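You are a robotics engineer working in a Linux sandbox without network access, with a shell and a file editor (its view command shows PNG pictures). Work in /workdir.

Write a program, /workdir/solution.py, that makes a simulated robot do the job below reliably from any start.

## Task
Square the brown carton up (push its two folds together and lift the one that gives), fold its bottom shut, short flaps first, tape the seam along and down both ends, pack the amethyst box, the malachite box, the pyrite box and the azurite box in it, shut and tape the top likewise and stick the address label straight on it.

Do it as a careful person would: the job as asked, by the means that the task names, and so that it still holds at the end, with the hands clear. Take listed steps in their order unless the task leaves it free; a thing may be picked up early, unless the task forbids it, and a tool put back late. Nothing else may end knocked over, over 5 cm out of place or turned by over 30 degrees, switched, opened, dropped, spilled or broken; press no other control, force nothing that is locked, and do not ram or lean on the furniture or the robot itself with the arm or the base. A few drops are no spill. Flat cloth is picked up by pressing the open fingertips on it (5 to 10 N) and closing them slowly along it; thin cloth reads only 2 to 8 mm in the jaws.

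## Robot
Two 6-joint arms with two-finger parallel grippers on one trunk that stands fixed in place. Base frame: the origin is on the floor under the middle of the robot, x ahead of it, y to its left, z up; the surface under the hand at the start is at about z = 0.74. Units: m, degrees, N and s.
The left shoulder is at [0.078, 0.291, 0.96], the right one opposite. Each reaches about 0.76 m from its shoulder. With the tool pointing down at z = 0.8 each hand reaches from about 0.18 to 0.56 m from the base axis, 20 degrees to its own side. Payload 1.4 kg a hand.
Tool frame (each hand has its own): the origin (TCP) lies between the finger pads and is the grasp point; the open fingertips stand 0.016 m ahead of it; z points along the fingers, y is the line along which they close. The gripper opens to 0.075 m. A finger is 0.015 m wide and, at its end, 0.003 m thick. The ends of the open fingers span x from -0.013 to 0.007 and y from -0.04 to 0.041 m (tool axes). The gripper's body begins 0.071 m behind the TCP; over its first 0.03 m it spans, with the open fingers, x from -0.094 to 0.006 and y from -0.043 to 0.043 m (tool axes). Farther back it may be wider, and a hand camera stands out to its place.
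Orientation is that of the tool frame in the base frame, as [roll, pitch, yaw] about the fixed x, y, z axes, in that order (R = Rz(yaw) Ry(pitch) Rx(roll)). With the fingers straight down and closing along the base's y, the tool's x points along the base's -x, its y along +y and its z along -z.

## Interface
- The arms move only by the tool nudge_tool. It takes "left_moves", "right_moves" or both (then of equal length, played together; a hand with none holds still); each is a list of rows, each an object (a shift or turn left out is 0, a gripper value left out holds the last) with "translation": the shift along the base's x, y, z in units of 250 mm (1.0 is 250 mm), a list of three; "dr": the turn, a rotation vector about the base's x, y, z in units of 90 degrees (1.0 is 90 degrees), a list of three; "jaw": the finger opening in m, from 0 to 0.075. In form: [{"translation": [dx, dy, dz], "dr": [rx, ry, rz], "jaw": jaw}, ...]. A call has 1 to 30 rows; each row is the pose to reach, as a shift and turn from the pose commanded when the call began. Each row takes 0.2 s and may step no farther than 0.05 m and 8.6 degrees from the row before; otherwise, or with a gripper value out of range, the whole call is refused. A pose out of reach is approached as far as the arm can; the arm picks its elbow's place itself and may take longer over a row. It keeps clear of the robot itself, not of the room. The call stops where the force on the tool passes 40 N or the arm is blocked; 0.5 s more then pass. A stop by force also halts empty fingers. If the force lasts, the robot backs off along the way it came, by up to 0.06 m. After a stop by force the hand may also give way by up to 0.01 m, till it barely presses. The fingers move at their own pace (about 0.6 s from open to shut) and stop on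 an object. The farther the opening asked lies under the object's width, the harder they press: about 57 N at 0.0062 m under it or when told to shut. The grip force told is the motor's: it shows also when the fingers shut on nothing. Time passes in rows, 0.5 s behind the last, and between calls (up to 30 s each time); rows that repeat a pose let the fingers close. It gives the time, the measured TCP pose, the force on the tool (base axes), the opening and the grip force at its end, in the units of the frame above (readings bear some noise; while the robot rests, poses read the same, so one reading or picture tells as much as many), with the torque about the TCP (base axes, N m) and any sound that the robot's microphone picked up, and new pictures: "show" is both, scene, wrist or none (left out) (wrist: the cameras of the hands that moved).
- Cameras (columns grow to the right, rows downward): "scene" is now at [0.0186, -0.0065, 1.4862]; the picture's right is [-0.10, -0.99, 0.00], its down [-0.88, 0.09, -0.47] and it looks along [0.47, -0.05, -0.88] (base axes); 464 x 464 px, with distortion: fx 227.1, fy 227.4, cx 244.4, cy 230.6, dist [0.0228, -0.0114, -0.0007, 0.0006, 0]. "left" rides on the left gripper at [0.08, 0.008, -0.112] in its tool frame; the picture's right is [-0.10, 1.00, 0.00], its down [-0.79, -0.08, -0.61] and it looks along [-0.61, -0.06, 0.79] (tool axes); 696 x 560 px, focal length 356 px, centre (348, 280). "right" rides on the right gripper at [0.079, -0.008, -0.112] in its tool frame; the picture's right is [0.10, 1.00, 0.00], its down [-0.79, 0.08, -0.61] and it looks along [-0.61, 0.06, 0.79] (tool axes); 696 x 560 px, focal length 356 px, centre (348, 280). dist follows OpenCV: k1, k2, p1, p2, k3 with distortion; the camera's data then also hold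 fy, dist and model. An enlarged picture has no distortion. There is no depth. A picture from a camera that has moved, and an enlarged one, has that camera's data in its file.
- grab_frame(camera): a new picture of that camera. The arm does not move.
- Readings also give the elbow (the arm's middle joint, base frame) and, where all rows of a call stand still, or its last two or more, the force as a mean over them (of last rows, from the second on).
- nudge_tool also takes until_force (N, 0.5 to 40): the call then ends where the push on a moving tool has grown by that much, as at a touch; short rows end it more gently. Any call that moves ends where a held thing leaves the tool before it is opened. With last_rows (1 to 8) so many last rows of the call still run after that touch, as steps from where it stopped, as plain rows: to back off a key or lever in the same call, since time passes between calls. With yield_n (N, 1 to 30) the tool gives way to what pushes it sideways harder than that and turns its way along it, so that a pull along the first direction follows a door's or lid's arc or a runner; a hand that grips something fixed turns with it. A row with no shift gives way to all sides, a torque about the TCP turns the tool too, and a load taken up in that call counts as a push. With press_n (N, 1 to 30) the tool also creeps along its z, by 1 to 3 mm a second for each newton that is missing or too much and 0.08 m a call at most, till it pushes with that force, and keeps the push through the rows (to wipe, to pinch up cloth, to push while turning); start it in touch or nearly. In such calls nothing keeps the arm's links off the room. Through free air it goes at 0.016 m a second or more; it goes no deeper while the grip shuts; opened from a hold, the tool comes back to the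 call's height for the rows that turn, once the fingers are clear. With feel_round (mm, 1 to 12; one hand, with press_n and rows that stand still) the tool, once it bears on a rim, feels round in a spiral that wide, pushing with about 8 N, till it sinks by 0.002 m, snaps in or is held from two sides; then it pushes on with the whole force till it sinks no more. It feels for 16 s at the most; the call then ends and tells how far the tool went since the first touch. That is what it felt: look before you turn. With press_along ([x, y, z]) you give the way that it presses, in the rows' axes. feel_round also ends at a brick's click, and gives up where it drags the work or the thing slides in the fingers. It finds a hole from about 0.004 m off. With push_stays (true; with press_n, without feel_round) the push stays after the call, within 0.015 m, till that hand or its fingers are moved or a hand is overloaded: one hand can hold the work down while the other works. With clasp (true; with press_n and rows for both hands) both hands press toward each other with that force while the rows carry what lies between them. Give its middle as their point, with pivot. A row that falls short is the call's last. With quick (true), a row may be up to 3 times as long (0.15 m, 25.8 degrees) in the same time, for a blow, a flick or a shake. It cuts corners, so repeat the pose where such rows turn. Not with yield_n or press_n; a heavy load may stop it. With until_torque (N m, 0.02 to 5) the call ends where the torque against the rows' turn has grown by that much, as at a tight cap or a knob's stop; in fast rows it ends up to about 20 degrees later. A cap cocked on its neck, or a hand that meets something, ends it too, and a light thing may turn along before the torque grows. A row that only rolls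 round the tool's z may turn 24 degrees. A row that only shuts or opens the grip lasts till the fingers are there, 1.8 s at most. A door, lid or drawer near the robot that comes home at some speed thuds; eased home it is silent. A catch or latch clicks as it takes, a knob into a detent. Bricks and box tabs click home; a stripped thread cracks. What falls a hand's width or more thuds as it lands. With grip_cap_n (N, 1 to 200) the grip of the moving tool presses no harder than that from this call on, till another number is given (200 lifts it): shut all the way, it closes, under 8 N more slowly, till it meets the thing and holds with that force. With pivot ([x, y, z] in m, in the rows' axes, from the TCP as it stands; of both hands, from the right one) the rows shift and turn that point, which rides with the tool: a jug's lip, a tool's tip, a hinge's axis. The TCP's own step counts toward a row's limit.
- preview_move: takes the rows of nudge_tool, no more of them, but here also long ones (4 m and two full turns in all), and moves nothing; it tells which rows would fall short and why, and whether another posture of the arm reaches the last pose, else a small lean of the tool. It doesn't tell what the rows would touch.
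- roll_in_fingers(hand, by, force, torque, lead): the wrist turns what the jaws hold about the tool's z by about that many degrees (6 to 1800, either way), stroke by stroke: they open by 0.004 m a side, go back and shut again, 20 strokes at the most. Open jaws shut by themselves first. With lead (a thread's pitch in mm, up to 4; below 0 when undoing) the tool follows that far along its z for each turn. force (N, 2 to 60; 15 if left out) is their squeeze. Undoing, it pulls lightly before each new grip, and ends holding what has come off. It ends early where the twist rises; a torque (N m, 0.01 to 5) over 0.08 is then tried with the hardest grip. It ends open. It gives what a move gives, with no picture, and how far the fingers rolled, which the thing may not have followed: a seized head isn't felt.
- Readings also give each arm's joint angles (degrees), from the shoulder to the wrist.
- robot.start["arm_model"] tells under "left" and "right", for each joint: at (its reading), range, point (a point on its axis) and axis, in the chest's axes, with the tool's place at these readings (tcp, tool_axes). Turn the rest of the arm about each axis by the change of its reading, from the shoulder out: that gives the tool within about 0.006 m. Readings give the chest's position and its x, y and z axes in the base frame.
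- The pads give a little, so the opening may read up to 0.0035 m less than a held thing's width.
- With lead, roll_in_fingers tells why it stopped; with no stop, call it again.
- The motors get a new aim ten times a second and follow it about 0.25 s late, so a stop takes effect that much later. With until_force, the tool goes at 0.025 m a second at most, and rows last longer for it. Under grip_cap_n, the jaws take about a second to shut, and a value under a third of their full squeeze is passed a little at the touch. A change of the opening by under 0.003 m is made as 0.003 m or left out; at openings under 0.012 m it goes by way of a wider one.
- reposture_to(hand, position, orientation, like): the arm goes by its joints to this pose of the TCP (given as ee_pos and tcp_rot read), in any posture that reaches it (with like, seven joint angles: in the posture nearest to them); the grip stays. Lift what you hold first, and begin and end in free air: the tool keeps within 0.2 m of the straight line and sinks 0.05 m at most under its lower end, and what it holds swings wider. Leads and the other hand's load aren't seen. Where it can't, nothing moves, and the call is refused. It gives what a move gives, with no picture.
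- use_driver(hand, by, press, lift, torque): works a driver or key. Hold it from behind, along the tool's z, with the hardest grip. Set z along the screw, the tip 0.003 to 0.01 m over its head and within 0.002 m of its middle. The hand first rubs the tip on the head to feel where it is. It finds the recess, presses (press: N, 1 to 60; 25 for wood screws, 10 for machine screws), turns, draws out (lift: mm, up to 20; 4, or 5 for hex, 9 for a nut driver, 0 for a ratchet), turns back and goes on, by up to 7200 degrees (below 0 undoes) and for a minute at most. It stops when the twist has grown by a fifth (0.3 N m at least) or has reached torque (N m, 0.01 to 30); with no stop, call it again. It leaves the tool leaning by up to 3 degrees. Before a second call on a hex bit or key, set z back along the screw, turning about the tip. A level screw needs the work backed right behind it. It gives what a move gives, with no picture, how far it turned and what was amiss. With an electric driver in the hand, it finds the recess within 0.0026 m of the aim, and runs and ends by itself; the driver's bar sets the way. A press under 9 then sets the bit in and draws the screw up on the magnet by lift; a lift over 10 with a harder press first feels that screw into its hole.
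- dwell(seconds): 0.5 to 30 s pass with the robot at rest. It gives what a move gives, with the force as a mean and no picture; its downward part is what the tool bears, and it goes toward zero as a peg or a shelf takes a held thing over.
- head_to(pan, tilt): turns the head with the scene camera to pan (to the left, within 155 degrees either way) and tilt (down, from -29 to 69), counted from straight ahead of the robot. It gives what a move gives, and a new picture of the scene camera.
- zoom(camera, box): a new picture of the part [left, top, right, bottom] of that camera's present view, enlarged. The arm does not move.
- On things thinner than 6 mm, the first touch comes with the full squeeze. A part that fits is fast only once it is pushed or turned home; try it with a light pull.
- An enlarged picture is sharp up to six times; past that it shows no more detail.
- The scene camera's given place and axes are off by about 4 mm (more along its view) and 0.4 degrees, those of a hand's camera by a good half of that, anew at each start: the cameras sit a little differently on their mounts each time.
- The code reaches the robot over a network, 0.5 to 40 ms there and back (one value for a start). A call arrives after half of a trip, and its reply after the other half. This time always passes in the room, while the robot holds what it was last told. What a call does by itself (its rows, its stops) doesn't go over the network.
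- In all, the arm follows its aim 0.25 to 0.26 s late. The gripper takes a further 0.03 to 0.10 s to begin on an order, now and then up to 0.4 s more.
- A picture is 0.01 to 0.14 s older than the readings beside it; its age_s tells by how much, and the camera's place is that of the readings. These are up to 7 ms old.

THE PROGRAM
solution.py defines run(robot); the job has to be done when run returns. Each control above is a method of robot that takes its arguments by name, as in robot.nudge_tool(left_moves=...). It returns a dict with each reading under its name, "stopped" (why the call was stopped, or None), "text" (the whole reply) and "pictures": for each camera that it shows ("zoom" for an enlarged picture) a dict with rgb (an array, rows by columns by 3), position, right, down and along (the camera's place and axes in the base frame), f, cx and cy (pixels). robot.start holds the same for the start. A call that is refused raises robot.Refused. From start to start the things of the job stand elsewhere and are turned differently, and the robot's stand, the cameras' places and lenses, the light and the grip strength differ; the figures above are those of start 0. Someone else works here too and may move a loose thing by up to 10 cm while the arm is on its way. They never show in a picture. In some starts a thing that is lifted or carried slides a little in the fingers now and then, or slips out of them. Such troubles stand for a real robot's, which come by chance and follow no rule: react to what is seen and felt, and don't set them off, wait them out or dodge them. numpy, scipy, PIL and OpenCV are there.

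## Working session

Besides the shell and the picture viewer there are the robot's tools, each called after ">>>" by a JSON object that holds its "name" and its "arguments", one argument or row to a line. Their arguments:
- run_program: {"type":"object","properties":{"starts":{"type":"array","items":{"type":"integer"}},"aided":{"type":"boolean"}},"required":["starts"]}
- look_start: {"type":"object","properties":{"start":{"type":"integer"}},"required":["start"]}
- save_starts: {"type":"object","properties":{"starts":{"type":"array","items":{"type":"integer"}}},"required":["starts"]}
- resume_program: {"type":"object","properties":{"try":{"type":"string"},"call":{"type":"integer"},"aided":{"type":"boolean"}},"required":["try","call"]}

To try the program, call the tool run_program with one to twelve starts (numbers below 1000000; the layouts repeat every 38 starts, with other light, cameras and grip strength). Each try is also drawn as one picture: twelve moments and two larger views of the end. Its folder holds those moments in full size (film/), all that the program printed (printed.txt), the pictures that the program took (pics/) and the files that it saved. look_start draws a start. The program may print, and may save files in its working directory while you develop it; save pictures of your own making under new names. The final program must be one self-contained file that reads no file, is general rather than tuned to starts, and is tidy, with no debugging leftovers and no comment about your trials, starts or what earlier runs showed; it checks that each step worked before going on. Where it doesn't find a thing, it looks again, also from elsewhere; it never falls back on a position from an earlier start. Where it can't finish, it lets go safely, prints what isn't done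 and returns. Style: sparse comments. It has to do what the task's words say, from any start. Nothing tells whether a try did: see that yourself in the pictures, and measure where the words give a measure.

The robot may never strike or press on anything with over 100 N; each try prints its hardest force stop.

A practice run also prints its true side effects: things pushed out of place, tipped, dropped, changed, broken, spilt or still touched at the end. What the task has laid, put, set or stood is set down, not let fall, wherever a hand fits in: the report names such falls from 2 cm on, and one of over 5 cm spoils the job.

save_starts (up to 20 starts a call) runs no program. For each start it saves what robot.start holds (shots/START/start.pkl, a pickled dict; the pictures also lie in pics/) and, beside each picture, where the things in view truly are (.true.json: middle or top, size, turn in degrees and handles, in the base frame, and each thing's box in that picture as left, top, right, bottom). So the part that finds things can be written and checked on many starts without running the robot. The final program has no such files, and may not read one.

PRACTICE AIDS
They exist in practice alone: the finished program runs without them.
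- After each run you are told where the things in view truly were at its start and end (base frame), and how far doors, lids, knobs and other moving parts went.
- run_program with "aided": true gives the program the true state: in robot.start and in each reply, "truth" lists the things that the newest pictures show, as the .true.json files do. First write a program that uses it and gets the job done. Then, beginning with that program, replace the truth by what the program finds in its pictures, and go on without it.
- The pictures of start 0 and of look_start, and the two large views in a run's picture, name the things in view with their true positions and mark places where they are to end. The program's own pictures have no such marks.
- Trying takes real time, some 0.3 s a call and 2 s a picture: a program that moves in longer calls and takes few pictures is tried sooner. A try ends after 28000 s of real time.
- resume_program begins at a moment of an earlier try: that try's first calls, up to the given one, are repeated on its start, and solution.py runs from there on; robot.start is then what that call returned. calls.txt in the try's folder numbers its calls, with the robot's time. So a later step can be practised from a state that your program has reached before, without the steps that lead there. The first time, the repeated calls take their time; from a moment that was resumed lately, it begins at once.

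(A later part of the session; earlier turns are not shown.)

>>> {"name": "run_program", "arguments": {
  "starts": [457,460,465,466,469,472,475,476,477,479,481,486],
  "aided": true
}}

```text
start 457: the program ran to its end; ended at 1420 s after 787 calls; force stops 0; side effects: none; picture: runs/129_start457/film.png
truly, at the start (base frame, m): brown carton middle [0.452, -0.073, 0.742], turned -83.0 degrees; amethyst box middle [0.296, 0.078, 0.757], turned -148.0 degrees; brown carton inside top [0.41, -0.078, 0.813], turned -83.0 degrees; malachite box middle [0.474, 0.156, 0.757], turned 132.0 degrees; pyrite box middle [0.358, 0.169, 0.757], turned 94.0 degrees; azurite box middle [0.403, 0.293, 0.757], turned 99.0 degrees; address label middle [0.574, 0.171, 0.815], turned -89.0 degrees; brown carton left bottom flap middle [0.368, -0.048, 0.748], turned to 0.0 degrees (shut 90.0, open 0.0); brown carton front bottom flap middle [0.369, -0.083, 0.742], turned to 0.0 degrees (shut 90.0, open 0.0); brown carton left wall middle [0.448, -0.038, 0.748], turned to 2.0 degrees (shut 90.0, open 0.0); brown carton back bottom flap middle [0.385, -0.222, 0.751], turned to 0.0 degrees (shut 90.0, open 0.0); brown carton left top flap middle [0.527, -0.029, 0.748], turned to 0.0 degrees (shut 90.0, open 0.0); brown carton back wall middle [0.468, -0.212, 0.751], turned to 178.0 degrees (shut 90.0, open 0.0); label feeder middle [0.6, 0.171, 0.777], turned -89.0 degrees; brown carton front top flap middle [0.535, -0.064, 0.742], turned to 0.0 degrees (shut 90.0, open 0.0); brown carton back top flap middle [0.551, -0.202, 0.751], turned to 0.0 degrees (shut 90.0, open 0.0)
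truly, at the end (base frame, m): brown carton middle [0.447, -0.075, 0.79], turned -86.0 degrees; address label middle [0.401, -0.078, 0.841], turned -177.0 degrees; brown carton right wall middle [0.383, -0.186, 0.79], turned to 91.5 degrees (shut 90.0, open 0.0); brown carton right top flap middle [0.382, -0.151, 0.826], turned to 102.5 degrees (shut 90.0, open 0.0)
truly, parts that move: brown carton left bottom flap turns from 90 (shut) to 0 (open) degrees: 0 at the start, 0 to 166.9 on the way, 89.7 at the end; brown carton front bottom flap turns from 90 (shut) to 0 (open) degrees: 0 at the start, 0 to 90.1 on the way, 90 at the end; brown carton left wall turns from 90 (shut) to 0 (open) degrees: 2 at the start, 2 to 135 on the way, 91.5 at the end; brown carton back bottom flap turns from 90 (shut) to 0 (open) degrees: 0 at the start, -8.7 to 91 on the way, 90 at the end; brown carton left top flap turns from 90 (shut) to 0 (open) degrees: 0 at the start, 0 to 163.3 on the way, 99.5 at the end; brown carton back wall turns from 90 (shut) to 0 (open) degrees: 178 at the start, 45 to 178 on the way, 88.5 at the end; brown carton front top flap turns from 90 (shut) to 0 (open) degrees: 0 at the start, -0.6 to 90.4 on the way, 90.3 at the end; brown carton back top flap turns from 90 (shut) to 0 (open) degrees: 0 at the start, -0.8 to 91.3 on the way, 90.7 at the end

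start 460: the program ran to its end; ended at 2060 s after 1105 calls; force stops 0; side effects: none; picture: runs/129_start460/film.png
truly, at the start (base frame, m): brown carton middle [0.43, -0.035, 0.742], turned -90.0 degrees; amethyst box middle [0.335, 0.172, 0.757], turned -85.0 degrees; brown carton inside top [0.387, -0.035, 0.813], turned -90.0 degrees; malachite box middle [0.328, 0.37, 0.757], turned -53.0 degrees; pyrite box middle [0.577, 0.111, 0.757], turned 16.0 degrees; azurite box middle [0.462, 0.319, 0.757], turned -9.0 degrees; address label middle [0.56, 0.22, 0.815], turned -90.0 degrees; brown carton left bottom flap middle [0.35, 0.0, 0.748], turned to 0.0 degrees (shut 90.0, open 0.0); brown carton front bottom flap middle [0.346, -0.035, 0.742], turned to 0.0 degrees (shut 90.0, open 0.0); brown carton back bottom flap middle [0.346, -0.175, 0.751], turned to 0.0 degrees (shut 90.0, open 0.0); brown carton left wall middle [0.429, 0.0, 0.748], turned to 2.0 degrees (shut 90.0, open 0.0); brown carton back wall middle [0.43, -0.175, 0.751], turned to 178.0 degrees (shut 90.0, open 0.0); brown carton left top flap middle [0.509, 0.0, 0.748], turned to 0.0 degrees (shut 90.0, open 0.0); label feeder middle [0.586, 0.22, 0.777], turned -90.0 degrees; brown carton front top flap middle [0.513, -0.035, 0.742], turned to 0.0 degrees (shut 90.0, open 0.0); brown carton back top flap middle [0.513, -0.175, 0.751], turned to 0.0 degrees (shut 90.0, open 0.0)
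truly, at the end (base frame, m): brown carton middle [0.443, -0.065, 0.79], turned -89.0 degrees; address label middle [0.39, -0.062, 0.84], turned -180.0 degrees; red tape gun middle [0.479, -0.404, 0.769], turned 12.0 degrees; brown carton right wall middle [0.373, -0.172, 0.79], turned to 90.0 degrees (shut 90.0, open 0.0); brown carton right top flap middle [0.372, -0.137, 0.831], turned to 94.4 degrees (shut 90.0, open 0.0)
truly, parts that move: brown carton left bottom flap turns from 90 (shut) to 0 (open) degrees: 0 at the start, 0 to 165.5 on the way, 89.7 at the end; brown carton front bottom flap turns from 90 (shut) to 0 (open) degrees: 0 at the start, 0 to 91.2 on the way, 90 at the end; brown carton back bottom flap turns from 90 (shut) to 0 (open) degrees: 0 at the start, -8.4 to 91.1 on the way, 90 at the end; brown carton left wall turns from 90 (shut) to 0 (open) degrees: 2 at the start, 2 to 135 on the way, 90 at the end; brown carton back wall turns from 90 (shut) to 0 (open) degrees: 178 at the start, 45 to 178 on the way, 90 at the end; brown carton left top flap turns from 90 (shut) to 0 (open) degrees: 0 at the start, 0 to 165.2 on the way, 100.3 at the end; brown carton front top flap turns from 90 (shut) to 0 (open) degrees: 0 at the start, -0.3 to 90.7 on the way, 90.7 at the end; brown carton back top flap turns from 90 (shut) to 0 (open) degrees: 0 at the start, -8 to 90.7 on the way, 90.6 at the end

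start 465: the program ran to its end; ended at 1294 s after 669 calls; force stops 0; side effects: none; picture: runs/129_start465/film.png
truly, at the start (base frame, m): brown carton middle [0.4, -0.234, 0.742], turned -93.0 degrees; amethyst box middle [0.285, 0.055, 0.757], turned 49.0 degrees; brown carton inside top [0.358, -0.232, 0.813], turned -93.0 degrees; malachite box middle [0.301, 0.181, 0.757], turned -31.0 degrees; pyrite box middle [0.397, 0.066, 0.757], turned 170.0 degrees; azurite box middle [0.424, 0.197, 0.757], turned 70.0 degrees; address label middle [0.524, 0.017, 0.815], turned -78.0 degrees; brown carton left bottom flap middle [0.322, -0.194, 0.748], turned to 0.0 degrees (shut 90.0, open 0.0); brown carton front bottom flap middle [0.316, -0.229, 0.742], turned to 0.0 degrees (shut 90.0, open 0.0); brown carton left wall middle [0.402, -0.199, 0.748], turned to 2.0 degrees (shut 90.0, open 0.0); brown carton left top flap middle [0.482, -0.203, 0.748], turned to 0.0 degrees (shut 90.0, open 0.0); brown carton front top flap middle [0.484, -0.238, 0.742], turned to 0.0 degrees (shut 90.0, open 0.0); label feeder middle [0.549, 0.023, 0.777], turned -78.0 degrees; brown carton back bottom flap middle [0.309, -0.369, 0.751], turned to 0.0 degrees (shut 90.0, open 0.0); brown carton back wall middle [0.393, -0.373, 0.751], turned to 178.0 degrees (shut 90.0, open 0.0); brown carton back top flap middle [0.476, -0.378, 0.751], turned to 0.0 degrees (shut 90.0, open 0.0)
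truly, at the end (base frame, m): brown carton middle [0.377, -0.182, 0.79], turned -62.0 degrees; address label middle [0.34, -0.213, 0.84], turned -154.0 degrees; brown carton back wall middle [0.251, -0.252, 0.79], turned to 91.2 degrees (shut 90.0, open 0.0); brown carton back top flap middle [0.283, -0.235, 0.837], turned to 90.9 degrees (shut 90.0, open 0.0); brown carton right top flap middle [0.348, -0.281, 0.827], turned to 101.9 degrees (shut 90.0, open 0.0); brown carton right wall middle [0.365, -0.311, 0.79], turned to 88.8 degrees (shut 90.0, open 0.0); brown carton back bottom flap middle [0.283, -0.235, 0.742], turned to 90.0 degrees (shut 90.0, open 0.0); brown carton front top flap middle [0.345, -0.199, 0.837], turned to 90.9 degrees (shut 90.0, open 0.0); brown carton left top flap middle [0.281, -0.153, 0.827], turned to 101.8 degrees (shut 90.0, open 0.0); red tape gun middle [0.457, -0.569, 0.769], turned 35.0 degrees; brown carton left wall middle [0.263, -0.123, 0.79], turned to 88.8 degrees (shut 90.0, open 0.0)
truly, parts that move: brown carton left bottom flap turns from 90 (shut) to 0 (open) degrees: 0 at the start, 0 to 166.6 on the way, 89.7 at the end; brown carton front bottom flap turns from 90 (shut) to 0 (open) degrees: 0 at the start, 0 to 90.8 on the way, 90 at the end; brown carton left wall turns from 90 (shut) to 0 (open) degrees: 2 at the start, 2 to 135 on the way, 88.8 at the end; brown carton left top flap turns from 90 (shut) to 0 (open) degrees: 0 at the start, 0 to 164.9 on the way, 101.8 at the end; brown carton front top flap turns from 90 (shut) to 0 (open) degrees: 0 at the start, -0.1 to 91 on the way, 90.9 at the end; brown carton back bottom flap turns from 90 (shut) to 0 (open) degrees: 0 at the start, -10.4 to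 90.7 on the way, 90 at the end; brown carton back wall turns from 90 (shut) to 0 (open) degrees: 178 at the start, 45 to 178 on the way, 91.2 at the end; brown carton back top flap turns from 90 (shut) to 0 (open) degrees: 0 at the start, -8.9 to 91.1 on the way, 90.9 at the end

start 466: the program ran to its end; ended at 1289 s after 682 calls; force stops 0; side effects: none; picture: runs/129_start466/film.png
truly, at the start (base frame, m): brown carton middle [0.43, -0.145, 0.742], turned -83.0 degrees; amethyst box middle [0.422, 0.133, 0.757], turned -127.0 degrees; brown carton inside top [0.389, -0.151, 0.813], turned -83.0 degrees; malachite box middle [0.407, 0.224, 0.757], turned -174.0 degrees; pyrite box middle [0.53, 0.066, 0.757], turned -106.0 degrees; azurite box middle [0.537, 0.23, 0.757], turned 147.0 degrees; address label middle [0.648, 0.203, 0.815], turned -104.0 degrees; brown carton left bottom flap middle [0.347, -0.12, 0.748], turned to 0.0 degrees (shut 90.0, open 0.0); brown carton front bottom flap middle [0.347, -0.156, 0.742], turned to 0.0 degrees (shut 90.0, open 0.0); brown carton left wall middle [0.426, -0.11, 0.748], turned to 2.0 degrees (shut 90.0, open 0.0); brown carton left top flap middle [0.505, -0.101, 0.748], turned to 0.0 degrees (shut 90.0, open 0.0); brown carton back bottom flap middle [0.365, -0.295, 0.751], turned to 0.0 degrees (shut 90.0, open 0.0); brown carton front top flap middle [0.514, -0.135, 0.742], turned to 0.0 degrees (shut 90.0, open 0.0); brown carton back wall middle [0.448, -0.284, 0.751], turned to 178.0 degrees (shut 90.0, open 0.0); brown carton back top flap middle [0.531, -0.274, 0.751], turned to 0.0 degrees (shut 90.0, open 0.0); label feeder middle [0.673, 0.197, 0.777], turned -104.0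 degrees
truly, at the end (base frame, m): brown carton middle [0.478, -0.077, 0.79], turned -90.0 degrees; address label middle [0.433, -0.089, 0.84], turned -179.0 degrees; brown carton right wall middle [0.406, -0.186, 0.79], turned to 88.2 degrees (shut 90.0, open 0.0); brown carton right top flap middle [0.405, -0.151, 0.828], turned to 99.9 degrees (shut 90.0, open 0.0)
truly, parts that move: brown carton left bottom flap turns from 90 (shut) to 0 (open) degrees: 0 at the start, 0 to 164.8 on the way, 89.7 at the end; brown carton front bottom flap turns from 90 (shut) to 0 (open) degrees: 0 at the start, 0 to 90.8 on the way, 90 at the end; brown carton left wall turns from 90 (shut) to 0 (open) degrees: 2 at the start, 2 to 135 on the way, 88.2 at the end; brown carton left top flap turns from 90 (shut) to 0 (open) degrees: 0 at the start, 0 to 163.9 on the way, 101.6 at the end; brown carton back bottom flap turns from 90 (shut) to 0 (open) degrees: 0 at the start, -10.8 to 90.9 on the way, 90 at the end; brown carton front top flap turns from 90 (shut) to 0 (open) degrees: 0 at the start, -0.4 to 90.9 on the way, 90.8 at the end; brown carton back wall turns from 90 (shut) to 0 (open) degrees: 178 at the start, 45 to 178 on the way, 91.8 at the end; brown carton back top flap turns from 90 (shut) to 0 (open) degrees: 0 at the start, -10.2 to 90.9 on the way, 90.7 at the end

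start 469: the program ran to its end; ended at 1546 s after 853 calls; force stops 0; side effects: none; picture: runs/129_start469/film.png
truly, at the start (base frame, m): amethyst box middle [0.264, 0.085, 0.757], turned -100.0 degrees; brown carton inside top [0.331, -0.167, 0.813], turned -112.0 degrees; malachite box middle [0.274, 0.223, 0.757], turned -19.0 degrees; pyrite box middle [0.416, 0.174, 0.757], turned -50.0 degrees; azurite box middle [0.35, 0.032, 0.757], turned 13.0 degrees; address label middle [0.53, 0.072, 0.815], turned -85.0 degrees; brown carton left bottom flap middle [0.309, -0.12, 0.748], turned to 0.0 degrees (shut 90.0, open 0.0); brown carton front bottom flap middle [0.293, -0.151, 0.742], turned to 0.0 degrees (shut 90.0, open 0.0); brown carton left wall middle [0.383, -0.15, 0.748], turned to 2.0 degrees (shut 90.0, open 0.0); brown carton back bottom flap middle [0.241, -0.281, 0.751], turned to 0.0 degrees (shut 90.0, open 0.0); brown carton left top flap middle [0.458, -0.179, 0.748], turned to 0.0 degrees (shut 90.0, open 0.0); brown carton back wall middle [0.319, -0.312, 0.751], turned to 178.0 degrees (shut 90.0, open 0.0); brown carton front top flap middle [0.448, -0.213, 0.742], turned to 0.0 degrees (shut 90.0, open 0.0); brown carton back top flap middle [0.396, -0.343, 0.751], turned to 0.0 degrees (shut 90.0, open 0.0); label feeder middle [0.556, 0.074, 0.777], turned -85.0 degrees
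truly, at the end (base frame, m): brown carton middle [0.435, -0.067, 0.79], turned -85.0 degrees; amethyst box middle [0.398, -0.051, 0.763], turned -173.0 degrees; brown carton inside top [0.363, -0.073, 0.748], turned -85.0 degrees; malachite box middle [0.33, -0.099, 0.763], turned 6.0 degrees; pyrite box middle [0.404, -0.108, 0.764], turned -178.0 degrees; azurite box middle [0.323, -0.048, 0.763], turned 4.0 degrees; address label middle [0.53, 0.072, 0.815], turned -85.0 degrees; red tape gun middle [0.467, -0.528, 0.769], turned 42.0 degrees; brown carton right wall middle [0.372, -0.18, 0.79], turned to 89.6 degrees (shut 90.0, open 0.0); brown carton right top flap middle [0.369, -0.144, 0.831], turned to 95.4 degrees (shut 90.0, open 0.0)
truly, parts that move: brown carton left bottom flap turns from 90 (shut) to 0 (open) degrees: 0 at the start, 0 to 165.7 on the way, 89.7 at the end; brown carton front bottom flap turns from 90 (shut) to 0 (open) degrees: 0 at the start, 0 to 90.7 on the way, 90 at the end; brown carton left wall turns from 90 (shut) to 0 (open) degrees: 2 at the start, 2 to 135 on the way, 89.6 at the end; brown carton back bottom flap turns from 90 (shut) to 0 (open) degrees: 0 at the start, -9.4 to 90.6 on the way, 90 at the end; brown carton left top flap turns from 90 (shut) to 0 (open) degrees: 0 at the start, 0 to 158.8 on the way, 97.1 at the end; brown carton back wall turns from 90 (shut) to 0 (open) degrees: 178 at the start, 45 to 178 on the way, 90.4 at the end; brown carton front top flap turns from 90 (shut) to 0 (open) degrees: 0 at the start, -2.9 to 90.9 on the way, 90.8 at the end; brown carton back top flap turns from 90 (shut) to 0 (open) degrees: 0 at the start, -6.2 to 90.7 on the way, 90.5 at the end

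start 472: the program ran to its end; ended at 1327 s after 707 calls; force stops 0; side effects: none; picture: runs/129_start472/film.png
truly, at the start (base frame, m): brown carton middle [0.394, -0.13, 0.742], turned -68.0 degrees; amethyst box middle [0.233, 0.083, 0.757], turned -98.0 degrees; brown carton inside top [0.354, -0.145, 0.813], turned -68.0 degrees; malachite box middle [0.324, 0.088, 0.757], turned -68.0 degrees; pyrite box middle [0.418, 0.139, 0.757], turned 161.0 degrees; azurite box middle [0.311, 0.249, 0.757], turned -61.0 degrees; address label middle [0.522, 0.142, 0.815], turned -77.0 degrees; brown carton left bottom flap middle [0.306, -0.127, 0.748], turned to 0.0 degrees (shut 90.0, open 0.0); brown carton left wall middle [0.381, -0.097, 0.748], turned to 2.0 degrees (shut 90.0, open 0.0); brown carton front bottom flap middle [0.316, -0.161, 0.742], turned to 0.0 degrees (shut 90.0, open 0.0); brown carton left top flap middle [0.455, -0.068, 0.748], turned to 0.0 degrees (shut 90.0, open 0.0); brown carton front top flap middle [0.471, -0.099, 0.742], turned to 0.0 degrees (shut 90.0, open 0.0); label feeder middle [0.547, 0.148, 0.777], turned -77.0 degrees; brown carton back bottom flap middle [0.367, -0.291, 0.751], turned to 0.0 degrees (shut 90.0, open 0.0); brown carton back wall middle [0.445, -0.26, 0.751], turned to 178.0 degrees (shut 90.0, open 0.0); brown carton back top flap middle [0.523, -0.229, 0.751], turned to 0.0 degrees (shut 90.0, open 0.0)
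truly, at the end (base frame, m): brown carton middle [0.433, -0.117, 0.79], turned -74.0 degrees; address label middle [0.394, -0.128, 0.84], turned -163.0 degrees; brown carton right wall middle [0.395, -0.243, 0.79], turned to 87.3 degrees (shut 90.0, open 0.0); brown carton right top flap middle [0.383, -0.209, 0.828], turned to 100.1 degrees (shut 90.0, open 0.0); red tape gun middle [0.46, -0.53, 0.769], turned -3.0 degrees; brown carton back wall middle [0.297, -0.163, 0.79], turned to 92.7 degrees (shut 90.0, open 0.0); brown carton back top flap middle [0.331, -0.153, 0.838], turned to 90.6 degrees (shut 90.0, open 0.0)
truly, parts that move: brown carton left bottom flap turns from 90 (shut) to 0 (open) degrees: 0 at the start, 0 to 167.4 on the way, 89.7 at the end; brown carton left wall turns from 90 (shut) to 0 (open) degrees: 2 at the start, 2 to 135 on the way, 87.3 at the end; brown carton front bottom flap turns from 90 (shut) to 0 (open) degrees: 0 at the start, 0 to 90.6 on the way, 90 at the end; brown carton left top flap turns from 90 (shut) to 0 (open) degrees: 0 at the start, 0 to 163 on the way, 99 at the end; brown carton front top flap turns from 90 (shut) to 0 (open) degrees: 0 at the start, -3.2 to 90.6 on the way, 90.6 at the end; brown carton back bottom flap turns from 90 (shut) to 0 (open) degrees: 0 at the start, -9.2 to 90.6 on the way, 90 at the end; brown carton back wall turns from 90 (shut) to 0 (open) degrees: 178 at the start, 45 to 178 on the way, 92.7 at the end; brown carton back top flap turns from 90 (shut) to 0 (open) degrees: 0 at the start, -11.5 to 90.7 on the way, 90.6 at the end

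start 475: the program ran to its end; ended at 1273 s after 674 calls; force stops 0; side effects: none; picture: runs/129_start475/film.png
truly, at the start (base frame, m): brown carton middle [0.375, -0.218, 0.742], turned -79.0 degrees; amethyst box middle [0.277, 0.047, 0.757], turned 123.0 degrees; brown carton inside top [0.334, -0.226, 0.813], turned -79.0 degrees; malachite box middle [0.271, 0.149, 0.757], turned -111.0 degrees; pyrite box middle [0.357, 0.034, 0.757], turned -81.0 degrees; azurite box middle [0.364, 0.157, 0.757], turned 137.0 degrees; address label middle [0.522, 0.125, 0.815], turned -118.0 degrees; brown carton left wall middle [0.369, -0.183, 0.748], turned to 2.0 degrees (shut 90.0, open 0.0); brown carton front bottom flap middle [0.293, -0.234, 0.742], turned to 0.0 degrees (shut 90.0, open 0.0); brown carton left bottom flap middle [0.29, -0.199, 0.748], turned to 0.0 degrees (shut 90.0, open 0.0); brown carton back wall middle [0.403, -0.355, 0.751], turned to 178.0 degrees (shut 90.0, open 0.0); brown carton back bottom flap middle [0.321, -0.372, 0.751], turned to 0.0 degrees (shut 90.0, open 0.0); brown carton front top flap middle [0.458, -0.201, 0.742], turned to 0.0 degrees (shut 90.0, open 0.0); brown carton left top flap middle [0.447, -0.168, 0.748], turned to 0.0 degrees (shut 90.0, open 0.0); brown carton back top flap middle [0.485, -0.338, 0.751], turned to 0.0 degrees (shut 90.0, open 0.0); red tape gun middle [0.456, -0.571, 0.769], turned 32.0 degrees
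truly, at the end (base frame, m): brown carton middle [0.443, -0.101, 0.79], turned -87.0 degrees; address label middle [0.389, -0.102, 0.839], turned -176.0 degrees; red tape gun middle [0.451, -0.572, 0.769], turned 36.0 degrees; brown carton right wall middle [0.376, -0.211, 0.79], turned to 90.1 degrees (shut 90.0, open 0.0); brown carton right top flap middle [0.374, -0.176, 0.827], turned to 102.0 degrees (shut 90.0, open 0.0); brown carton back wall middle [0.299, -0.107, 0.79], turned to 89.9 degrees (shut 90.0, open 0.0); brown carton back top flap middle [0.335, -0.106, 0.837], turned to 91.0 degrees (shut 90.0, open 0.0)
truly, parts that move: brown carton left wall turns from 90 (shut) to 0 (open) degrees: 2 at the start, 2 to 135 on the way, 90.1 at the end; brown carton front bottom flap turns from 90 (shut) to 0 (open) degrees: 0 at the start, 0 to 91.1 on the way, 90 at the end; brown carton left bottom flap turns from 90 (shut) to 0 (open) degrees: 0 at the start, 0 to 164.9 on the way, 89.7 at the end; brown carton back wall turns from 90 (shut) to 0 (open) degrees: 178 at the start, 45 to 178 on the way, 89.9 at the end; brown carton back bottom flap turns from 90 (shut) to 0 (open) degrees: 0 at the start, -9.4 to 91 on the way, 90 at the end; brown carton front top flap turns from 90 (shut) to 0 (open) degrees: 0 at the start, -0.7 to 91.2 on the way, 91.1 at the end; brown carton left top flap turns from 90 (shut) to 0 (open) degrees: 0 at the start, 0 to 161.1 on the way, 100.7 at the end; brown carton back top flap turns from 90 (shut) to 0 (open) degrees: 0 at the start, -8.8 to 91.1 on the way, 91 at the end

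start 476: the program ran to its end; ended at 1395 s after 731 calls; force stops 0; side effects: none; picture: runs/129_start476/film.png
truly, at the start (base frame, m): brown carton middle [0.438, -0.086, 0.742], turned -90.0 degrees; amethyst box middle [0.364, 0.314, 0.757], turned 108.0 degrees; brown carton inside top [0.395, -0.086, 0.813], turned -90.0 degrees; malachite box middle [0.282, 0.254, 0.757], turned 84.0 degrees; pyrite box middle [0.581, 0.089, 0.757], turned -91.0 degrees; azurite box middle [0.338, 0.129, 0.757], turned 132.0 degrees; address label middle [0.442, 0.123, 0.815], turned -85.0 degrees; brown carton left bottom flap middle [0.357, -0.051, 0.748], turned to 0.0 degrees (shut 90.0, open 0.0); brown carton front bottom flap middle [0.354, -0.087, 0.742], turned to 0.0 degrees (shut 90.0, open 0.0); label feeder middle [0.467, 0.126, 0.777], turned -85.0 degrees; brown carton left wall middle [0.437, -0.051, 0.748], turned to 2.0 degrees (shut 90.0, open 0.0); brown carton back bottom flap middle [0.355, -0.226, 0.751], turned to 0.0 degrees (shut 90.0, open 0.0); brown carton back wall middle [0.438, -0.226, 0.751], turned to 178.0 degrees (shut 90.0, open 0.0); brown carton left top flap middle [0.517, -0.05, 0.748], turned to 0.0 degrees (shut 90.0, open 0.0); brown carton front top flap middle [0.521, -0.085, 0.742], turned to 0.0 degrees (shut 90.0, open 0.0); brown carton back top flap middle [0.522, -0.225, 0.751], turned to 0.0 degrees (shut 90.0, open 0.0)
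truly, at the end (base frame, m): brown carton middle [0.408, -0.088, 0.79], turned -72.0 degrees; address label middle [0.359, -0.107, 0.84], turned -163.0 degrees; brown carton right wall middle [0.374, -0.214, 0.79], turned to 88.2 degrees (shut 90.0, open 0.0); brown carton right top flap middle [0.362, -0.181, 0.829], turned to 99.1 degrees (shut 90.0, open 0.0); brown carton back wall middle [0.273, -0.137, 0.79], turned to 91.8 degrees (shut 90.0, open 0.0); brown carton back top flap middle [0.307, -0.126, 0.838], turned to 90.6 degrees (shut 90.0, open 0.0)
truly, parts that move: brown carton left bottom flap turns from 90 (shut) to 0 (open) degrees: 0 at the start, -0.8 to 164.1 on the way, 89.7 at the end; brown carton front bottom flap turns from 90 (shut) to 0 (open) degrees: 0 at the start, -0.1 to 90.7 on the way, 90 at the end; brown carton left wall turns from 90 (shut) to 0 (open) degrees: 2 at the start, 2 to 135 on the way, 88.2 at the end; brown carton back bottom flap turns from 90 (shut) to 0 (open) degrees: 0 at the start, -7.7 to 90.7 on the way, 90 at the end; brown carton back wall turns from 90 (shut) to 0 (open) degrees: 178 at the start, 45 to 178 on the way, 91.8 at the end; brown carton left top flap turns from 90 (shut) to 0 (open) degrees: 0 at the start, 0 to 162.8 on the way, 99.8 at the end; brown carton front top flap turns from 90 (shut) to 0 (open) degrees: 0 at the start, -1 to 90.8 on the way, 90.7 at the end; brown carton back top flap turns from 90 (shut) to 0 (open) degrees: 0 at the start, -7.2 to 90.7 on the way, 90.6 at the end

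start 477: the program ran to its end; ended at 1554 s after 808 calls; force stops 0; side effects: none; picture: runs/129_start477/film.png
truly, at the start (base frame, m): amethyst box middle [0.342, 0.07, 0.757], turned 1.0 degrees; brown carton inside top [0.438, -0.125, 0.813], turned -98.0 degrees; malachite box middle [0.431, 0.186, 0.757], turned 99.0 degrees; pyrite box middle [0.446, 0.063, 0.757], turned 58.0 degrees; azurite box middle [0.419, 0.27, 0.757], turned 171.0 degrees; address label middle [0.632, 0.103, 0.815], turned -128.0 degrees; brown carton front bottom flap middle [0.397, -0.119, 0.742], turned to 0.0 degrees (shut 90.0, open 0.0); brown carton left bottom flap middle [0.406, -0.085, 0.748], turned to 0.0 degrees (shut 90.0, open 0.0); brown carton back bottom flap middle [0.379, -0.258, 0.751], turned to 0.0 degrees (shut 90.0, open 0.0); brown carton left wall middle [0.485, -0.096, 0.748], turned to 2.0 degrees (shut 90.0, open 0.0); brown carton back wall middle [0.462, -0.269, 0.751], turned to 178.0 degrees (shut 90.0, open 0.0); brown carton left top flap middle [0.564, -0.106, 0.748], turned to 0.0 degrees (shut 90.0, open 0.0); brown carton front top flap middle [0.563, -0.141, 0.742], turned to 0.0 degrees (shut 90.0, open 0.0); brown carton back top flap middle [0.545, -0.28, 0.751], turned to 0.0 degrees (shut 90.0, open 0.0)
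truly, at the end (base frame, m): brown carton middle [0.463, -0.103, 0.79], turned -87.0 degrees; address label middle [0.416, -0.112, 0.84], turned -173.0 degrees; brown carton right wall middle [0.397, -0.217, 0.79], turned to 87.2 degrees (shut 90.0, open 0.0); brown carton right top flap middle [0.394, -0.182, 0.827], turned to 100.8 degrees (shut 90.0, open 0.0); brown carton back wall middle [0.32, -0.117, 0.79], turned to 92.8 degrees (shut 90.0, open 0.0); brown carton back top flap middle [0.356, -0.115, 0.838], turned to 90.6 degrees (shut 90.0, open 0.0)
truly, parts that move: brown carton front bottom flap turns from 90 (shut) to 0 (open) degrees: 0 at the start, 0 to 90.6 on the way, 90 at the end; brown carton left bottom flap turns from 90 (shut) to 0 (open) degrees: 0 at the start, 0 to 166.7 on the way, 89.7 at the end; brown carton back bottom flap turns from 90 (shut) to 0 (open) degrees: 0 at the start, -14.5 to 90.7 on the way, 90 at the end; brown carton left wall turns from 90 (shut) to 0 (open) degrees: 2 at the start, 2 to 135 on the way, 87.2 at the end; brown carton back wall turns from 90 (shut) to 0 (open) degrees: 178 at the start, 45 to 178 on the way, 92.8 at the end; brown carton left top flap turns from 90 (shut) to 0 (open) degrees: 0 at the start, 0 to 165.7 on the way, 100.1 at the end; brown carton front top flap turns from 90 (shut) to 0 (open) degrees: 0 at the start, -0.3 to 90.7 on the way, 90.6 at the end; brown carton back top flap turns from 90 (shut) to 0 (open) degrees: 0 at the start, -0.3 to 90.7 on the way, 90.6 at the end

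start 479: the program ran to its end; ended at 1455 s after 787 calls; force stops 0; side effects: none; picture: runs/129_start479/film.png
truly, at the start (base frame, m): brown carton middle [0.304, -0.008, 0.742], turned -49.0 degrees; amethyst box middle [0.37, 0.408, 0.757], turned -84.0 degrees; brown carton inside top [0.272, -0.036, 0.813], turned -49.0 degrees; malachite box middle [0.331, 0.262, 0.757], turned 137.0 degrees; pyrite box middle [0.217, 0.174, 0.757], turned 134.0 degrees; azurite box middle [0.221, 0.264, 0.757], turned -146.0 degrees; address label middle [0.468, 0.162, 0.815], turned -93.0 degrees; brown carton left wall middle [0.281, 0.018, 0.748], turned to 2.0 degrees (shut 90.0, open 0.0); brown carton left bottom flap middle [0.221, -0.034, 0.748], turned to 0.0 degrees (shut 90.0, open 0.0); brown carton front bottom flap middle [0.241, -0.063, 0.742], turned to 0.0 degrees (shut 90.0, open 0.0); brown carton left top flap middle [0.342, 0.07, 0.748], turned to 0.0 degrees (shut 90.0, open 0.0); brown carton front top flap middle [0.368, 0.046, 0.742], turned to 0.0 degrees (shut 90.0, open 0.0); brown carton back wall middle [0.396, -0.114, 0.751], turned to 178.0 degrees (shut 90.0, open 0.0); brown carton back bottom flap middle [0.332, -0.169, 0.751], turned to 0.0 degrees (shut 90.0, open 0.0); brown carton back top flap middle [0.459, -0.06, 0.751], turned to 0.0 degrees (shut 90.0, open 0.0); label feeder middle [0.494, 0.161, 0.777], turned -93.0 degrees
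truly, at the end (base frame, m): brown carton middle [0.428, -0.029, 0.79], turned -64.0 degrees; address label middle [0.388, -0.053, 0.84], turned -154.0 degrees; red tape gun middle [0.391, -0.453, 0.769], turned 34.0 degrees; brown carton back wall middle [0.3, -0.095, 0.79], turned to 90.9 degrees (shut 90.0, open 0.0); brown carton right top flap middle [0.395, -0.126, 0.831], turned to 94.8 degrees (shut 90.0, open 0.0)
truly, parts that move: brown carton left wall turns from 90 (shut) to 0 (open) degrees: 2 at the start, 2 to 135 on the way, 89.1 at the end; brown carton left bottom flap turns from 90 (shut) to 0 (open) degrees: 0 at the start, 0 to 166.4 on the way, 89.7 at the end; brown carton front bottom flap turns from 90 (shut) to 0 (open) degrees: 0 at the start, 0 to 90.6 on the way, 90 at the end; brown carton left top flap turns from 90 (shut) to 0 (open) degrees: 0 at the start, 0 to 164.7 on the way, 100 at the end; brown carton front top flap turns from 90 (shut) to 0 (open) degrees: 0 at the start, -0.8 to 90.9 on the way, 90.8 at the end; brown carton back wall turns from 90 (shut) to 0 (open) degrees: 178 at the start, 45 to 178 on the way, 90.9 at the end; brown carton back bottom flap turns from 90 (shut) to 0 (open) degrees: 0 at the start, -10.4 to 90.6 on the way, 90 at the end; brown carton back top flap turns from 90 (shut) to 0 (open) degrees: 0 at the start, -10.5 to 90.7 on the way, 90.6 at the end

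start 481: the program ran to its end; ended at 1358 s after 715 calls; force stops 0; side effects: none; picture: runs/129_start481/film.png
truly, at the start (base frame, m): brown carton middle [0.38, -0.085, 0.742], turned -90.0 degrees; amethyst box middle [0.243, 0.207, 0.757], turned -125.0 degrees; brown carton inside top [0.337, -0.085, 0.813], turned -90.0 degrees; malachite box middle [0.48, 0.277, 0.757], turned 17.0 degrees; pyrite box middle [0.351, 0.201, 0.757], turned 128.0 degrees; azurite box middle [0.358, 0.311, 0.757], turned 54.0 degrees; address label middle [0.51, 0.17, 0.815], turned -90.0 degrees; brown carton left bottom flap middle [0.3, -0.05, 0.748], turned to 0.0 degrees (shut 90.0, open 0.0); brown carton front bottom flap middle [0.296, -0.085, 0.742], turned to 0.0 degrees (shut 90.0, open 0.0); brown carton left wall middle [0.38, -0.05, 0.748], turned to 2.0 degrees (shut 90.0, open 0.0); brown carton left top flap middle [0.459, -0.05, 0.748], turned to 0.0 degrees (shut 90.0, open 0.0); brown carton back bottom flap middle [0.296, -0.225, 0.751], turned to 0.0 degrees (shut 90.0, open 0.0); brown carton front top flap middle [0.463, -0.085, 0.742], turned to 0.0 degrees (shut 90.0, open 0.0); brown carton back wall middle [0.38, -0.225, 0.751], turned to 178.0 degrees (shut 90.0, open 0.0); brown carton back top flap middle [0.463, -0.225, 0.751], turned to 0.0 degrees (shut 90.0, open 0.0); label feeder middle [0.536, 0.17, 0.777], turned -90.0 degrees
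truly, at the end (base frame, m): brown carton middle [0.443, -0.058, 0.79], turned -88.0 degrees; address label middle [0.395, -0.044, 0.839], turned -177.0 degrees; red tape gun middle [0.428, -0.444, 0.769], turned 12.0 degrees; brown carton right wall middle [0.375, -0.166, 0.79], turned to 90.8 degrees (shut 90.0, open 0.0); brown carton right top flap middle [0.374, -0.132, 0.825], turned to 104.3 degrees (shut 90.0, open 0.0)
truly, parts that move: brown carton left bottom flap turns from 90 (shut) to 0 (open) degrees: 0 at the start, 0 to 161.9 on the way, 89.7 at the end; brown carton front bottom flap turns from 90 (shut) to 0 (open) degrees: 0 at the start, 0 to 91 on the way, 90 at the end; brown carton left wall turns from 90 (shut) to 0 (open) degrees: 2 at the start, 2 to 135 on the way, 90.8 at the end; brown carton left top flap turns from 90 (shut) to 0 (open) degrees: 0 at the start, 0 to 167 on the way, 101.5 at the end; brown carton back bottom flap turns from 90 (shut) to 0 (open) degrees: 0 at the start, -9.2 to 91 on the way, 90 at the end; brown carton front top flap turns from 90 (shut) to 0 (open) degrees: 0 at the start, -0.1 to 91.2 on the way, 91.1 at the end; brown carton back wall turns from 90 (shut) to 0 (open) degrees: 178 at the start, 45 to 178 on the way, 89.2 at the end; brown carton back top flap turns from 90 (shut) to 0 (open) degrees: 0 at the start, -10.3 to 91.2 on the way, 90.9 at the end

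start 486: the program ran to its end; ended at 1609 s after 830 calls; force stops 0; side effects: none; picture: runs/129_start486/film.png
truly, at the start (base frame, m): brown carton middle [0.286, -0.11, 0.742], turned -68.0 degrees; amethyst box middle [0.215, 0.168, 0.757], turned 61.0 degrees; brown carton inside top [0.247, -0.126, 0.813], turned -68.0 degrees; malachite box middle [0.259, 0.252, 0.757], turned -5.0 degrees; pyrite box middle [0.528, -0.053, 0.757], turned 135.0 degrees; azurite box middle [0.323, 0.119, 0.757], turned 24.0 degrees; address label middle [0.414, 0.124, 0.815], turned -91.0 degrees; brown carton left wall middle [0.273, -0.078, 0.748], turned to 2.0 degrees (shut 90.0, open 0.0); brown carton left top flap middle [0.347, -0.048, 0.748], turned to 0.0 degrees (shut 90.0, open 0.0); brown carton front top flap middle [0.364, -0.079, 0.742], turned to 0.0 degrees (shut 90.0, open 0.0); brown carton left bottom flap middle [0.198, -0.108, 0.748], turned to 0.0 degrees (shut 90.0, open 0.0); brown carton front bottom flap middle [0.208, -0.142, 0.742], turned to 0.0 degrees (shut 90.0, open 0.0); brown carton back wall middle [0.338, -0.24, 0.751], turned to 178.0 degrees (shut 90.0, open 0.0); brown carton back top flap middle [0.416, -0.209, 0.751], turned to 0.0 degrees (shut 90.0, open 0.0); label feeder middle [0.44, 0.124, 0.777], turned -91.0 degrees; brown carton back bottom flap middle [0.26, -0.271, 0.751], turned to 0.0 degrees (shut 90.0, open 0.0)
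truly, at the end (base frame, m): brown carton middle [0.416, -0.072, 0.79], turned -61.0 degrees; address label middle [0.366, -0.088, 0.84], turned -150.0 degrees; red tape gun middle [0.42, -0.495, 0.769], turned -6.0 degrees; brown carton back wall middle [0.29, -0.141, 0.79], turned to 89.1 degrees (shut 90.0, open 0.0); brown carton back top flap middle [0.321, -0.123, 0.838], turned to 90.8 degrees (shut 90.0, open 0.0); brown carton right top flap middle [0.389, -0.169, 0.825], turned to 104.3 degrees (shut 90.0, open 0.0); brown carton right wall middle [0.405, -0.199, 0.79], turned to 90.9 degrees (shut 90.0, open 0.0)
truly, parts that move: brown carton left wall turns from 90 (shut) to 0 (open) degrees: 2 at the start, 2 to 135 on the way, 90.9 at the end; brown carton left top flap turns from 90 (shut) to 0 (open) degrees: 0 at the start, 0 to 165.1 on the way, 100.3 at the end; brown carton front top flap turns from 90 (shut) to 0 (open) degrees: 0 at the start, -1.1 to 91.1 on the way, 91.1 at the end; brown carton left bottom flap turns from 90 (shut) to 0 (open) degrees: 0 at the start, 0 to 162.5 on the way, 89.7 at the end; brown carton front bottom flap turns from 90 (shut) to 0 (open) degrees: 0 at the start, -1.2 to 90.9 on the way, 90 at the end; brown carton back wall turns from 90 (shut) to 0 (open) degrees: 178 at the start, 45 to 178 on the way, 89.1 at the end; brown carton back top flap turns from 90 (shut) to 0 (open) degrees: 0 at the start, -6.4 to 90.9 on the way, 90.8 at the end; brown carton back bottom flap turns from 90 (shut) to 0 (open) degrees: 0 at the start, -12.8 to 90.8 on the way, 90 at the end
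```

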